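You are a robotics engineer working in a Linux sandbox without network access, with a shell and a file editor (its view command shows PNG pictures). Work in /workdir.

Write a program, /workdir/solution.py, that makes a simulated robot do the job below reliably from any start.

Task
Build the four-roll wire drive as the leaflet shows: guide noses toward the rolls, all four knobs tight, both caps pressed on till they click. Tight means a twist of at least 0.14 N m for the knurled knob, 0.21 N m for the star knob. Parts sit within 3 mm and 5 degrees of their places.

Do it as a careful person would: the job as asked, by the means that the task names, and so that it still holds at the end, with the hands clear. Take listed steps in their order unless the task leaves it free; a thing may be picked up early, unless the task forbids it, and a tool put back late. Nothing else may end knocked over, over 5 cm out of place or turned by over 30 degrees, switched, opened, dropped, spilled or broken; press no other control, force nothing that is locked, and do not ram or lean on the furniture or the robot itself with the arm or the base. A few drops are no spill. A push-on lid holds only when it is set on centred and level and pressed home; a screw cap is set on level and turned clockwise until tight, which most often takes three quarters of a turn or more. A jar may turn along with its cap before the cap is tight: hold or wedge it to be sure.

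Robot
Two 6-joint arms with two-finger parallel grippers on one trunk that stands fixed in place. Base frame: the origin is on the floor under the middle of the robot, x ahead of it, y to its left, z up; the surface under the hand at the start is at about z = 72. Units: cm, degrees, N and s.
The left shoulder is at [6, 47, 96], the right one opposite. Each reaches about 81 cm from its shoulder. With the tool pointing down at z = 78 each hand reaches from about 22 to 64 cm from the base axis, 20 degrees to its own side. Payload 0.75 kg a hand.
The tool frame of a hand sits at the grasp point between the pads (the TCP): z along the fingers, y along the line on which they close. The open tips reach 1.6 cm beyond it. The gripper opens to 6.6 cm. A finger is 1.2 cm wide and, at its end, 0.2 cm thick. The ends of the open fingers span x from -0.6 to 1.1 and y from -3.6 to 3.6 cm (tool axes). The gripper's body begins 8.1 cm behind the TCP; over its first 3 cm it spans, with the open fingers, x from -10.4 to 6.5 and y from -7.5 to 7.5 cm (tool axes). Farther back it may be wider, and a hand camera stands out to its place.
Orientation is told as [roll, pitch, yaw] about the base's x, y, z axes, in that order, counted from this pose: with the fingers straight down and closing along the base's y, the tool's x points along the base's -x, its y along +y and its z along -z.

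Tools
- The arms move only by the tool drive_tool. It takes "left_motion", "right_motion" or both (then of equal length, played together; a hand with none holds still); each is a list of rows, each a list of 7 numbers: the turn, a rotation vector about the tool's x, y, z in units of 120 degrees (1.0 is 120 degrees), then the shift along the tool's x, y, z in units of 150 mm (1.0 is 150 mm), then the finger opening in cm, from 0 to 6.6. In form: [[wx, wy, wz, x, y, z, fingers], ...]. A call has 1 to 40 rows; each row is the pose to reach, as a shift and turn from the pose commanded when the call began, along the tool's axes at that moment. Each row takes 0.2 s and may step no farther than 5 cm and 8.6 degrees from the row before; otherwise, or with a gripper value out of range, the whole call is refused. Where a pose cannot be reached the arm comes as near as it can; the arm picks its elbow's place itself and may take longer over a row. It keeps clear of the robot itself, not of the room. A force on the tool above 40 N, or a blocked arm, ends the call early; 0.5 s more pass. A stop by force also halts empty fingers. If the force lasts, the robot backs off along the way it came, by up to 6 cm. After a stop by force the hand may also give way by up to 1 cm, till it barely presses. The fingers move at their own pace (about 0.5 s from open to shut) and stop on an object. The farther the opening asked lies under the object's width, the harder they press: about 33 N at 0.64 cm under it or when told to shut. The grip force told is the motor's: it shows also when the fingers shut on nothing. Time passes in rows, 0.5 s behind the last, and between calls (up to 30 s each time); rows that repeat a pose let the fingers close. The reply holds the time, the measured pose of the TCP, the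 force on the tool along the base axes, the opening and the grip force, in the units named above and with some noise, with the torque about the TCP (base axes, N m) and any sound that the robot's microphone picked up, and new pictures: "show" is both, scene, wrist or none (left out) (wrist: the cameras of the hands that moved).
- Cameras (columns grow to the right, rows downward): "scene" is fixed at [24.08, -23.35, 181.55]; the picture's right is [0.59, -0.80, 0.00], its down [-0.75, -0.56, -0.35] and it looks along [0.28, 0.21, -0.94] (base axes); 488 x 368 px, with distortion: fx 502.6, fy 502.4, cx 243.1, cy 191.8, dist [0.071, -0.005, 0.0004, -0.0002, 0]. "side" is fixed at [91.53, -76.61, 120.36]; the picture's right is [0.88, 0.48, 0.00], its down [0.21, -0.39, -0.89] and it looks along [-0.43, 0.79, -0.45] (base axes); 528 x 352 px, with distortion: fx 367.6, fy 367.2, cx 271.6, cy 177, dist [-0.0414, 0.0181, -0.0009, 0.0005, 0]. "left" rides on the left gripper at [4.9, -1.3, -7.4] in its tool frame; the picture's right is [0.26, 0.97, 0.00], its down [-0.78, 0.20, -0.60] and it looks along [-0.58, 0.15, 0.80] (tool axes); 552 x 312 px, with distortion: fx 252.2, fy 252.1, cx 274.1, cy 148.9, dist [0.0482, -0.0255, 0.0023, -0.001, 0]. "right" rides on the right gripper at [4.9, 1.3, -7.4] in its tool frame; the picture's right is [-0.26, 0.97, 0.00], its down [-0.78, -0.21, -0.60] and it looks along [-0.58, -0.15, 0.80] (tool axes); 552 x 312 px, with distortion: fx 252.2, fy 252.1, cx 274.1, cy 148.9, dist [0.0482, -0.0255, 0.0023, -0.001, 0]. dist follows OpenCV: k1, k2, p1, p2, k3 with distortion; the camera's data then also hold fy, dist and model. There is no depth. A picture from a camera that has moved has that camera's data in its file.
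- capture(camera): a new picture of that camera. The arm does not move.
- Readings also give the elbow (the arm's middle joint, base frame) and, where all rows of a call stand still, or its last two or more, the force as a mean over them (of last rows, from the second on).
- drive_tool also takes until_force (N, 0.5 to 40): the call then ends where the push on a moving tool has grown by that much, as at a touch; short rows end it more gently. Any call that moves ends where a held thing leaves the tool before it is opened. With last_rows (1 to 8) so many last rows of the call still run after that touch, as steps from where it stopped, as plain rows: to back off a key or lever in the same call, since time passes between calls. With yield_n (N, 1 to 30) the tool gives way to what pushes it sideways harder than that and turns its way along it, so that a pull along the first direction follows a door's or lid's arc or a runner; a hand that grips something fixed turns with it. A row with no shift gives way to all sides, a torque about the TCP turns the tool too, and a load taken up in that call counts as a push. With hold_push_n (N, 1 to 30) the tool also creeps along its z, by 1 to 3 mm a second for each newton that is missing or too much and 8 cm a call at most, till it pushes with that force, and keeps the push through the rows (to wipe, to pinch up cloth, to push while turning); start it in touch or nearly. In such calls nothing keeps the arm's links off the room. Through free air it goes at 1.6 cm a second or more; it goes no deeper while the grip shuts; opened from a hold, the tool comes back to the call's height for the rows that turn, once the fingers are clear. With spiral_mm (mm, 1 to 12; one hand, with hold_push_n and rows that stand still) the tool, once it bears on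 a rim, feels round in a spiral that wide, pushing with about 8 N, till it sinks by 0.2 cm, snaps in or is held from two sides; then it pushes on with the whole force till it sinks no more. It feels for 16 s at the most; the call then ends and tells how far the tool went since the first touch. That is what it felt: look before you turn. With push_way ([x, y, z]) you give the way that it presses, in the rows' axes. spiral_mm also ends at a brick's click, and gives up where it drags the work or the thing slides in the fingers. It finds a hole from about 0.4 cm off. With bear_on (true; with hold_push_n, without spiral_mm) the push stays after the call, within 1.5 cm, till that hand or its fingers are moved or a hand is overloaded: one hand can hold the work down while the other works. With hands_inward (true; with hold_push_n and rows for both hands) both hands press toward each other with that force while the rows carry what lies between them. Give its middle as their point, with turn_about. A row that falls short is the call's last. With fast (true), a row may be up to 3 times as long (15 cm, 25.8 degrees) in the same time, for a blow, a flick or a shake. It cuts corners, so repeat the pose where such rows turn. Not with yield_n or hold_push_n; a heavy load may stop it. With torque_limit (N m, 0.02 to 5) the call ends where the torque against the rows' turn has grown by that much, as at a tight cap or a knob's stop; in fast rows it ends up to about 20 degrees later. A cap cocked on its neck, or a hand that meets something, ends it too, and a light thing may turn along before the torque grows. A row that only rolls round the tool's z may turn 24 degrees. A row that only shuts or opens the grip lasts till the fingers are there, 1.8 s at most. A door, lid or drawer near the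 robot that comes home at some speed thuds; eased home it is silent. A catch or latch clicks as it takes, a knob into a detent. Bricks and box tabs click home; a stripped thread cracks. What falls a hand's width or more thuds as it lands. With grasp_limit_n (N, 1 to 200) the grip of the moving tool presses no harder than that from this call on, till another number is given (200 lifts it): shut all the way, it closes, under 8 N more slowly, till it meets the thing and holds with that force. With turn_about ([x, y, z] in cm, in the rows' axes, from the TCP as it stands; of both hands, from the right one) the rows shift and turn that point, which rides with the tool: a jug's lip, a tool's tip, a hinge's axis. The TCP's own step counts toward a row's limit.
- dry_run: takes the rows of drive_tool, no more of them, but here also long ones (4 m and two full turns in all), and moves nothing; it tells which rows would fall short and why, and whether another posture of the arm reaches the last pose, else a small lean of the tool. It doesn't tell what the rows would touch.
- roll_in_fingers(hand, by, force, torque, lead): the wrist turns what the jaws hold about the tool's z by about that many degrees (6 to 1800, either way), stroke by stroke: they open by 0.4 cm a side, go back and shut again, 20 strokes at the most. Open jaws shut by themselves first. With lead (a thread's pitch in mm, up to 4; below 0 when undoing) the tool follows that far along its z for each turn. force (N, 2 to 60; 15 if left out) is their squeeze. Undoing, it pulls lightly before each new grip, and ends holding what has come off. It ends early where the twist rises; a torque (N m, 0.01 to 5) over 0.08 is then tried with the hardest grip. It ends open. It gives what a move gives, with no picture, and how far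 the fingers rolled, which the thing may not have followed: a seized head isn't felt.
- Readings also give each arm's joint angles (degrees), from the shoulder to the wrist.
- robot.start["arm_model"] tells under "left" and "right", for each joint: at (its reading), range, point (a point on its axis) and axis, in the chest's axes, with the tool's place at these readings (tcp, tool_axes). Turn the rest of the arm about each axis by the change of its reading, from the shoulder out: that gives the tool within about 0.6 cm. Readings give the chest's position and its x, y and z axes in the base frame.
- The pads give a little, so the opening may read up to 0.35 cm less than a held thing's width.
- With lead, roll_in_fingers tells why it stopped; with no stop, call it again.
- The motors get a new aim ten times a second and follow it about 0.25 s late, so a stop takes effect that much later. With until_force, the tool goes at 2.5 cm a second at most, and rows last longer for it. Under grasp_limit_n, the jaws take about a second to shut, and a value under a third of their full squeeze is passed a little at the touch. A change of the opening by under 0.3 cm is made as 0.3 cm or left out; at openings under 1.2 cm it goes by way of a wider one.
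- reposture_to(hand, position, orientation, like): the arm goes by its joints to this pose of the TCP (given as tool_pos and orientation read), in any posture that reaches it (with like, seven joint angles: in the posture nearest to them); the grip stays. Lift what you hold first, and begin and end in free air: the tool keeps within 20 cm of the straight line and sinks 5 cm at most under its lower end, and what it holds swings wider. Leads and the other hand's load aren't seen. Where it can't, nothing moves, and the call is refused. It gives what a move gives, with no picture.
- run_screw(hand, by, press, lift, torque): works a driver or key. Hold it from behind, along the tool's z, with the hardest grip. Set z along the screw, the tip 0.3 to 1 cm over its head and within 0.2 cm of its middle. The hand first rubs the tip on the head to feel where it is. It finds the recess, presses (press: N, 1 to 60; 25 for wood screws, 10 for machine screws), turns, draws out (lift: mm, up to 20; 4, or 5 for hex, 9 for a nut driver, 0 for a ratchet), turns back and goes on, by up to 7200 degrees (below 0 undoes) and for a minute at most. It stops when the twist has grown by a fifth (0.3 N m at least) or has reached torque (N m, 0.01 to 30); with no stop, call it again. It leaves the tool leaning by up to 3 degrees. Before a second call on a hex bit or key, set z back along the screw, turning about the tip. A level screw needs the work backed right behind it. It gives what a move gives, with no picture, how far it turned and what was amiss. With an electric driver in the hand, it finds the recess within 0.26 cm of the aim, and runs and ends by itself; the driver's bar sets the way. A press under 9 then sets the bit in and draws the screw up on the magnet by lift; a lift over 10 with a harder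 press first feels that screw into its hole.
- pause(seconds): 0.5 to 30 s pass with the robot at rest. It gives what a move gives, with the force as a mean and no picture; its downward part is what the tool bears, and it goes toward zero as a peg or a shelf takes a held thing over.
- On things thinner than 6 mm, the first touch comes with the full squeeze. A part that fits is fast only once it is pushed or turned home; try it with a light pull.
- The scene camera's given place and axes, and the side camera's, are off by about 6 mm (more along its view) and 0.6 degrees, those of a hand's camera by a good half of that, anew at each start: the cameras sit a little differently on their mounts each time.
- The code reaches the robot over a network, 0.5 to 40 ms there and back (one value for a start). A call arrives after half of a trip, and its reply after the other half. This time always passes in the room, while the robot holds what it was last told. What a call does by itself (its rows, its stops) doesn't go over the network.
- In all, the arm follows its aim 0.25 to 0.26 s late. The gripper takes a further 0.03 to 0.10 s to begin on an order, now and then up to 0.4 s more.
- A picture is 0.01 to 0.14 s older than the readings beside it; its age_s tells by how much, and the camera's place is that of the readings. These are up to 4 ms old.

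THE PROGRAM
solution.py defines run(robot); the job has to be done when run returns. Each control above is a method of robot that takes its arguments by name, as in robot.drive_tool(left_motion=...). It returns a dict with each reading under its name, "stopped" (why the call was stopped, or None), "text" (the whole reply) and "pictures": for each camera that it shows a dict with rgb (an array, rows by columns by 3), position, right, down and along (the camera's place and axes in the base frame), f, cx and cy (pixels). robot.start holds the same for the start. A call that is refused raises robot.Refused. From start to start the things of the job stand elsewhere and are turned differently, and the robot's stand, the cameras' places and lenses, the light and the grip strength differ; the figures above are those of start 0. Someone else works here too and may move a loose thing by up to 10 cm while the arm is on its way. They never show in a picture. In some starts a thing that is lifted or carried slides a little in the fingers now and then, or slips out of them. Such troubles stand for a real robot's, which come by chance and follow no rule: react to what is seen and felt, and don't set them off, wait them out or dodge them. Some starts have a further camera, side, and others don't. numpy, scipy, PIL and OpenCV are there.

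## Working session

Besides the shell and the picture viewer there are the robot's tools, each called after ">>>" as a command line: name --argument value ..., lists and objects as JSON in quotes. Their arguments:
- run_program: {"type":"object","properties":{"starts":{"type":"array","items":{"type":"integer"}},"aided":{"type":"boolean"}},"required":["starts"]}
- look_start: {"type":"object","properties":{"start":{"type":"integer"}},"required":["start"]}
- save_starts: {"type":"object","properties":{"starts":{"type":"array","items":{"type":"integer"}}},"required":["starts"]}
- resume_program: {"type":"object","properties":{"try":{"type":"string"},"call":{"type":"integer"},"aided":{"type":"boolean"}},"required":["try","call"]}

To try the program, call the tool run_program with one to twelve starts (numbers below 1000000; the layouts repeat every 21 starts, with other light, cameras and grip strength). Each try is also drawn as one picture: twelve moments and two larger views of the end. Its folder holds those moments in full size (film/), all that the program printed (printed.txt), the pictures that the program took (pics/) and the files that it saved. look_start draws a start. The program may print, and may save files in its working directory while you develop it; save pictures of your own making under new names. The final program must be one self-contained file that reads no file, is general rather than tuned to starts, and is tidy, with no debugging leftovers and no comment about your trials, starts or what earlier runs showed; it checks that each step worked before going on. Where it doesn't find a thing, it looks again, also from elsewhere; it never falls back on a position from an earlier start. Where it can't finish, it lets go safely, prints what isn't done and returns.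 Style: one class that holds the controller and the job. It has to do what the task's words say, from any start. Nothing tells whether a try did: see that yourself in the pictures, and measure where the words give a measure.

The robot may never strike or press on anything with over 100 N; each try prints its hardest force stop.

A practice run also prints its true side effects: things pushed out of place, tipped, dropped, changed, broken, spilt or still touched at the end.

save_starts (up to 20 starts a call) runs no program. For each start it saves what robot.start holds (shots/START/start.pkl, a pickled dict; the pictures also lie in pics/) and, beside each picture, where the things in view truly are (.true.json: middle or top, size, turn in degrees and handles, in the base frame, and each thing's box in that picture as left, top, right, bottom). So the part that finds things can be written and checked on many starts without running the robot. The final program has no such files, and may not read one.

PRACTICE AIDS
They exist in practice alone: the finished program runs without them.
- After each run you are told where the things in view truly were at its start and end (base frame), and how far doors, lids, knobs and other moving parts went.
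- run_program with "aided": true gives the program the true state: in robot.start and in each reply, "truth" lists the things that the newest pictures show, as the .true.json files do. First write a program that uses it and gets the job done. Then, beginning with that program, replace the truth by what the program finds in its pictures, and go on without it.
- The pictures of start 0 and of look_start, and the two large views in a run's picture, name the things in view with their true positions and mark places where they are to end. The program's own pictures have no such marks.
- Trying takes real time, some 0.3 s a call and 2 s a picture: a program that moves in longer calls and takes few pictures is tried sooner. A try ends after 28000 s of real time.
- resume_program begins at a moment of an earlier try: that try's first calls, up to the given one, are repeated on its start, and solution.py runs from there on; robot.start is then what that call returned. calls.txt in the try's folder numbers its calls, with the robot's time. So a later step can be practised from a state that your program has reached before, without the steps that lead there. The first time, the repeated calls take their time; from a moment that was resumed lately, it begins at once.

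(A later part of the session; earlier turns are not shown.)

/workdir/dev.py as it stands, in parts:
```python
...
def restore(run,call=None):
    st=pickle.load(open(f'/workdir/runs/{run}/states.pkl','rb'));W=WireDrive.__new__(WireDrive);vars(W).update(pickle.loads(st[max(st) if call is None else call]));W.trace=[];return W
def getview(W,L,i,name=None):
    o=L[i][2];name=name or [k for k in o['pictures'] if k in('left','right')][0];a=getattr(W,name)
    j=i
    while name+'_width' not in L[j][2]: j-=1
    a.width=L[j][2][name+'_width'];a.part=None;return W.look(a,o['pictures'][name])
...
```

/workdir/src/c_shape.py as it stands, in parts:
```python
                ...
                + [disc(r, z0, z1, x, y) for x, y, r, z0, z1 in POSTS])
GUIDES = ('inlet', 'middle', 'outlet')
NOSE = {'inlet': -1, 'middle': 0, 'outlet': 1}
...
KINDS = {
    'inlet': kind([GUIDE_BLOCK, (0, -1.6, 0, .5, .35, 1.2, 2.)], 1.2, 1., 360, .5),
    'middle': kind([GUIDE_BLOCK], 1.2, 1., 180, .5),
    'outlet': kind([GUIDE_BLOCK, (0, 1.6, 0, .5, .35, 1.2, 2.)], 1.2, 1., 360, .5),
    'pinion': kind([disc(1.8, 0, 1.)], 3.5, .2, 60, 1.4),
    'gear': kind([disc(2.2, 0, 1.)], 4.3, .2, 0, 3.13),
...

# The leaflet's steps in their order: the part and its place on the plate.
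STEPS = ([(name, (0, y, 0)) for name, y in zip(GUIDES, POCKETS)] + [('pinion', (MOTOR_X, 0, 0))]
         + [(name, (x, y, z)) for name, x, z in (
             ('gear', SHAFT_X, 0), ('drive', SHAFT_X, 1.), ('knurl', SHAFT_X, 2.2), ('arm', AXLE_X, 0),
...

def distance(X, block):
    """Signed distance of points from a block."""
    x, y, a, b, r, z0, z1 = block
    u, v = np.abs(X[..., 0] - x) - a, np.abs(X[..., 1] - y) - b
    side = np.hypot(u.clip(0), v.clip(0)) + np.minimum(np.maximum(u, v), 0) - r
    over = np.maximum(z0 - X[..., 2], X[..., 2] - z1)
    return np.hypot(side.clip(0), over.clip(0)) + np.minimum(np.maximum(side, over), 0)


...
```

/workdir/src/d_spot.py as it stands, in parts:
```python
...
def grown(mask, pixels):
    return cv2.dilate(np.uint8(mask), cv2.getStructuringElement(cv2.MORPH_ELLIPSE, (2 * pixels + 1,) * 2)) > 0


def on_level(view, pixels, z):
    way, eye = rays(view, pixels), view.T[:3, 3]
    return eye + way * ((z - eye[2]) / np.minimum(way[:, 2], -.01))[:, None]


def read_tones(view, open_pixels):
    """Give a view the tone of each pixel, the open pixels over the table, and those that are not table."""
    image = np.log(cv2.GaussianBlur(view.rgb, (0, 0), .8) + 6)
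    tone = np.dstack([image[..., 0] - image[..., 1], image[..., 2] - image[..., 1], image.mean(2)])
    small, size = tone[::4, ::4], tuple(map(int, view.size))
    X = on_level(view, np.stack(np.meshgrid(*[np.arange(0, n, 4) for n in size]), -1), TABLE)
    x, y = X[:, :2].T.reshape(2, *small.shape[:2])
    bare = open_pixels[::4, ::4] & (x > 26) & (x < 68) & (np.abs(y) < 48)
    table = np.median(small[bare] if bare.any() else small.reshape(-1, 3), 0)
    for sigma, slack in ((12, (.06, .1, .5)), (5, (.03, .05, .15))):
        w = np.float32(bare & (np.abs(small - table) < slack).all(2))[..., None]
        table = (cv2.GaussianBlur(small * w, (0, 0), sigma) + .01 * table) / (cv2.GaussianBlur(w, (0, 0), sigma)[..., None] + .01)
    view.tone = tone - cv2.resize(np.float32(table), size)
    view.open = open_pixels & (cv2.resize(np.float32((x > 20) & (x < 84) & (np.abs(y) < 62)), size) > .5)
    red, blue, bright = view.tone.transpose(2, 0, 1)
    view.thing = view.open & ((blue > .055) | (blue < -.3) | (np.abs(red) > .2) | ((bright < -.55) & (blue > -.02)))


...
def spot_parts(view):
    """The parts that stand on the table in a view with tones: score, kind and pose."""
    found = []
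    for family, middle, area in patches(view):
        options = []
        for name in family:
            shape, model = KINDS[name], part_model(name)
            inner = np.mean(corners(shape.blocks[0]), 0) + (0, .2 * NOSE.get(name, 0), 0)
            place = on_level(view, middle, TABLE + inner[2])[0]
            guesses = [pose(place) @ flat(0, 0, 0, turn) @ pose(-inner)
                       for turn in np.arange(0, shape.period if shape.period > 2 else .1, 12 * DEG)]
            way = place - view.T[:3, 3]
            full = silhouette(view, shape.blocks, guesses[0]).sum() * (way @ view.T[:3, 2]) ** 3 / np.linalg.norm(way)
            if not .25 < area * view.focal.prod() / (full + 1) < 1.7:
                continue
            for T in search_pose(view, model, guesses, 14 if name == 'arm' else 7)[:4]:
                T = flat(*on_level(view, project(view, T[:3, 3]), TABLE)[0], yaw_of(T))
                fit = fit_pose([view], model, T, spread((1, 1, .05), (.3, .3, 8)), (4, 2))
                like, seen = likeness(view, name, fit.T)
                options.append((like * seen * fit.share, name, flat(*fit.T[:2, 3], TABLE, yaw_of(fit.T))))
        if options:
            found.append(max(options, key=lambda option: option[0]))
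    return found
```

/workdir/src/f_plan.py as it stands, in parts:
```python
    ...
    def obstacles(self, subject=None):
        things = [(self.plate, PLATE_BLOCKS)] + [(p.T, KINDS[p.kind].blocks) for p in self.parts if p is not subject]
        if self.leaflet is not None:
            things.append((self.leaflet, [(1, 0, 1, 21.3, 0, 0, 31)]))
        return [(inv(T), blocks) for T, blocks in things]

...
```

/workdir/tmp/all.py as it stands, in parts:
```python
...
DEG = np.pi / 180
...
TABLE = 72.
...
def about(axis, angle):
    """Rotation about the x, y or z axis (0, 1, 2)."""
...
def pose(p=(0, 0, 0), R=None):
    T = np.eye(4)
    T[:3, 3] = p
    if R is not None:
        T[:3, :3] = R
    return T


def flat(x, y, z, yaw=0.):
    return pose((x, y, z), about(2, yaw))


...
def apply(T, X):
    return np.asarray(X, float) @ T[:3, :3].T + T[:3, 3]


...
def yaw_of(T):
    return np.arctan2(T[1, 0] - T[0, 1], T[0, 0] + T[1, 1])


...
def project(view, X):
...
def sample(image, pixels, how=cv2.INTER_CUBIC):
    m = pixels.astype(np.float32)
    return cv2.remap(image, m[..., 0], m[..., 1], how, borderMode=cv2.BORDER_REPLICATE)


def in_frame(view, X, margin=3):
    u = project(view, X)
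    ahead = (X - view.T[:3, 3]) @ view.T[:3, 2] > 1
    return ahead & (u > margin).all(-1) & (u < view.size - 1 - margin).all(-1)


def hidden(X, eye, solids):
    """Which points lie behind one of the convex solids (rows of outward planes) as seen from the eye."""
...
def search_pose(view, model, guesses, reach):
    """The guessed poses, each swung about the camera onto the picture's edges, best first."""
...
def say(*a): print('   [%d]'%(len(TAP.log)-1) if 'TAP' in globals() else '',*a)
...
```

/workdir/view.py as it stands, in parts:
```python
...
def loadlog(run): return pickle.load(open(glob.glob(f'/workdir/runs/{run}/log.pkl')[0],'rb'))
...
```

View /workdir/tmp/a.png

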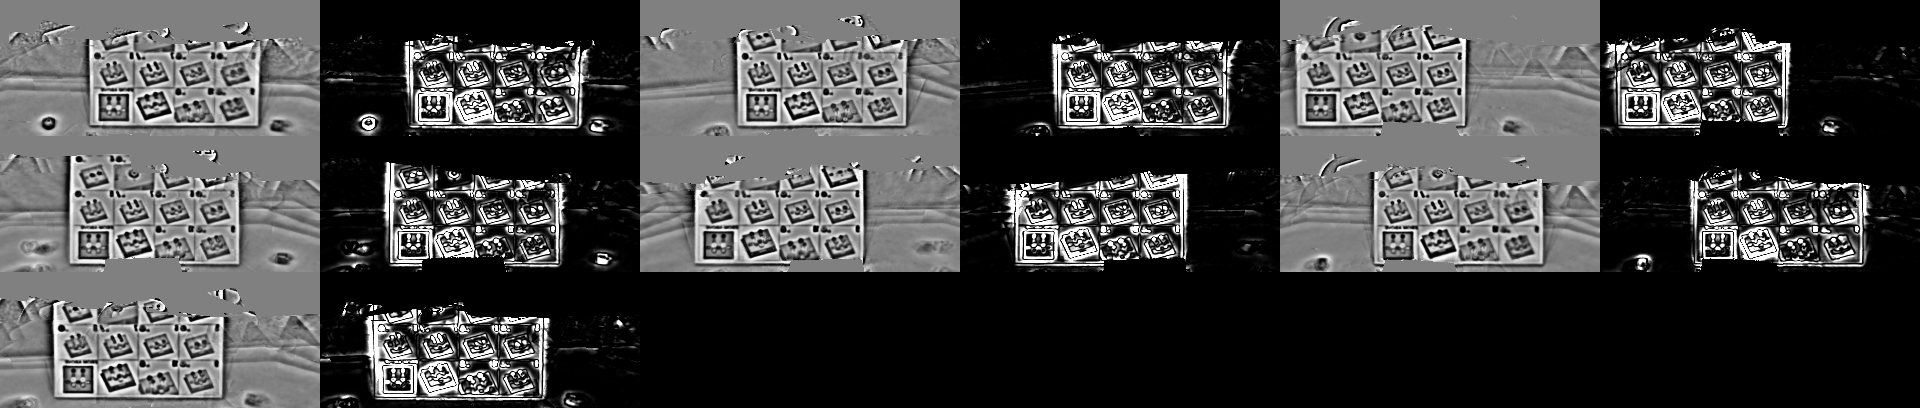

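```bash
cd /workdir; df -h . | tail -1; cp -r src old/src_0100; python - <<'E'
import re
def sub(f,a,b,n=1):
    s=open(f).read(); assert a in s,(f,a); open(f,'w').write(s.replace(a,b) if n==0 else s.replace(a,b,n))
# shapes
sub('src/c_shape.py','''GUIDES = (''','''LEAFLET_BLOCK, LEAFLET_LEAN = (6, 0, 6, 21.3, 0, 0, 30), 30 * DEG
GUIDES = (''')
sub('src/c_shape.py','''

# The leaflet's steps''','''
# Knobs: the height at which one rests on its thread, the pitch, and the twist to which it is tightened.
THREADS = {'knurl': (.68, .1, .25), 'star': (.8, .125, .32)}

# The leaflet's steps''')
sub('src/c_shape.py','''def distance(X, block):''','''def middle_of(name):
    return np.array([*KINDS[name].blocks[0][:2], 0.])


def turned(name, T, angle):
    """A part's pose after a turn about its middle."""
    return T @ flat(*middle_of(name), angle) @ pose(-middle_of(name))


def distance(X, block):''')
s=open('src/d_spot.py').read()
s=s.replace('''def read_tones(view, open_pixels):
    """Give a view the tone of each pixel, the open pixels over the table, and those that are not table."""''','''def read_tones(view):
    """Give a view the tone of each pixel, the open pixels over the table, and those that are not table."""''')
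s=s.replace('''    bare = open_pixels[::4, ::4] & (x > 26) & (x < 68) & (np.abs(y) < 48)
''','''    covered = hidden(X, view.T[:3, 3], view.blockers).reshape(x.shape) | (x < 20) | (x > 84) | (np.abs(y) > 62)
    view.open = view.free & ~grown(cv2.resize(np.float32(covered), size) > .5, 3)
    bare = view.open[::4, ::4] & (x > 26) & (x < 72) & (np.abs(y) < 50)
''')
s=s.replace('''    view.open = open_pixels & (cv2.resize(np.float32((x > 20) & (x < 84) & (np.abs(y) < 62)), size) > .5)
''','')
s=s.replace('''            for T in search_pose(view, model, guesses, 14 if name == 'arm' else 7)[:4]:
                T = flat(*on_level(view, project(view, T[:3, 3]), TABLE)[0], yaw_of(T))
                fit''','''            starts = [flat(*on_level(view, project(view, T[:3, 3]), TABLE)[0], yaw_of(T))
                      for T in search_pose(view, model, guesses, 14 if name == 'arm' else 7)[:3]]
            for T in starts + [turned(name, T, np.pi) for T in starts if shape.period > 4]:
                fit''')
s+='''

def find_leaflet(views):
    """Pose of the leaning leaflet: the plane on which the views agree, and its stretch with the most print."""
    details = [np.tanh(8 * (cv2.GaussianBlur(grey, (0, 0), 1.5) - cv2.GaussianBlur(grey, (0, 0), 4)))
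               for view in views for grey in [np.log(view.rgb.mean(2) + 8)]]
    y, z = np.meshgrid(np.arange(-50, 50, .5), np.arange(2, 18, .5))

    def agreement(x, yaw):
        T = flat(x, 0, TABLE, yaw * DEG) @ pose(R=about(1, LEAFLET_LEAN))
        X = apply(T, np.dstack([0 * y, y, z]))
        seen = np.array([in_frame(v, X) * sample(np.float32(v.free), project(v, X), cv2.INTER_NEAREST) for v in views])
        g, n = seen * [sample(d, project(v, X), cv2.INTER_LINEAR) for d, v in zip(details, views)], seen.sum(0)
        columns = ((g.sum(0) ** 2 - (g * g).sum(0)) / np.maximum(n * (n - 1), 6)).mean(0)
        stretches = np.convolve(columns, np.ones(85) / 85, 'same')
        return stretches.max(), x, yaw, T @ pose((0, y[0, stretches.argmax()], 0))

    best = max(agreement(x, yaw) for x in range(64, 82) for yaw in range(-15, 16, 5))
    best = max(agreement(best[1] + x, best[2] + yaw) for x in (-.5, 0, .5) for yaw in (-3, -1.5, 0, 1.5, 3))
    say('leaflet', best[:3], best[3][:2, 3])
    return best[3] if best[0] > .06 else None
'''
open('src/d_spot.py','w').write(s)
sub('src/f_plan.py',"[(1, 0, 1, 21.3, 0, 0, 31)]","[LEAFLET_BLOCK]")
E
cat > t47.py <<'E'
from dev import *
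for d in sorted(glob.glob('runs/019_*')):
    run=d[5:];L=loadlog(run);W=restore(run);W.parts=[]
    V=[getview(W,L,i) for i,l in enumerate(L) if i and l[0]=='drive_tool' and l[2].get('pictures') and l[3]['note']=='cal']
    t=time.time();find_leaflet(V);print(run,len(V),time.time()-t)
E
python t47.py
```

```text
/dev/vda        252G  2.5G   79G   4% /
 leaflet (np.float64(0.24813924650935562), 73, -2) [73.12  3.50]
019_start14 12 1.267115592956543
 leaflet (np.float64(0.23464588686166443), 70, 10) [69.13  4.92]
019_start18 12 1.2672960758209229
 leaflet (np.float64(0.22729667580741295), 68.5, -2) [ 67.99 -14.49]
019_start19 12 1.2518126964569092
 leaflet (np.float64(0.2070891084478182), 69, 1.5) [69.03 -1.00]
019_start27 13 1.3621797561645508
 leaflet (np.float64(0.2458634361624718), 69, 1.5) [69.12 -4.50]
019_start3 12 1.3051609992980957
 leaflet (np.float64(0.21819534862742704), 69.5, -3.5) [69.77  4.49]
019_start30 12 1.3136088848114014
 leaflet (np.float64(0.27027748060577056), 72, 5) [72.44 -4.98]
019_start33 12 1.3131167888641357
```

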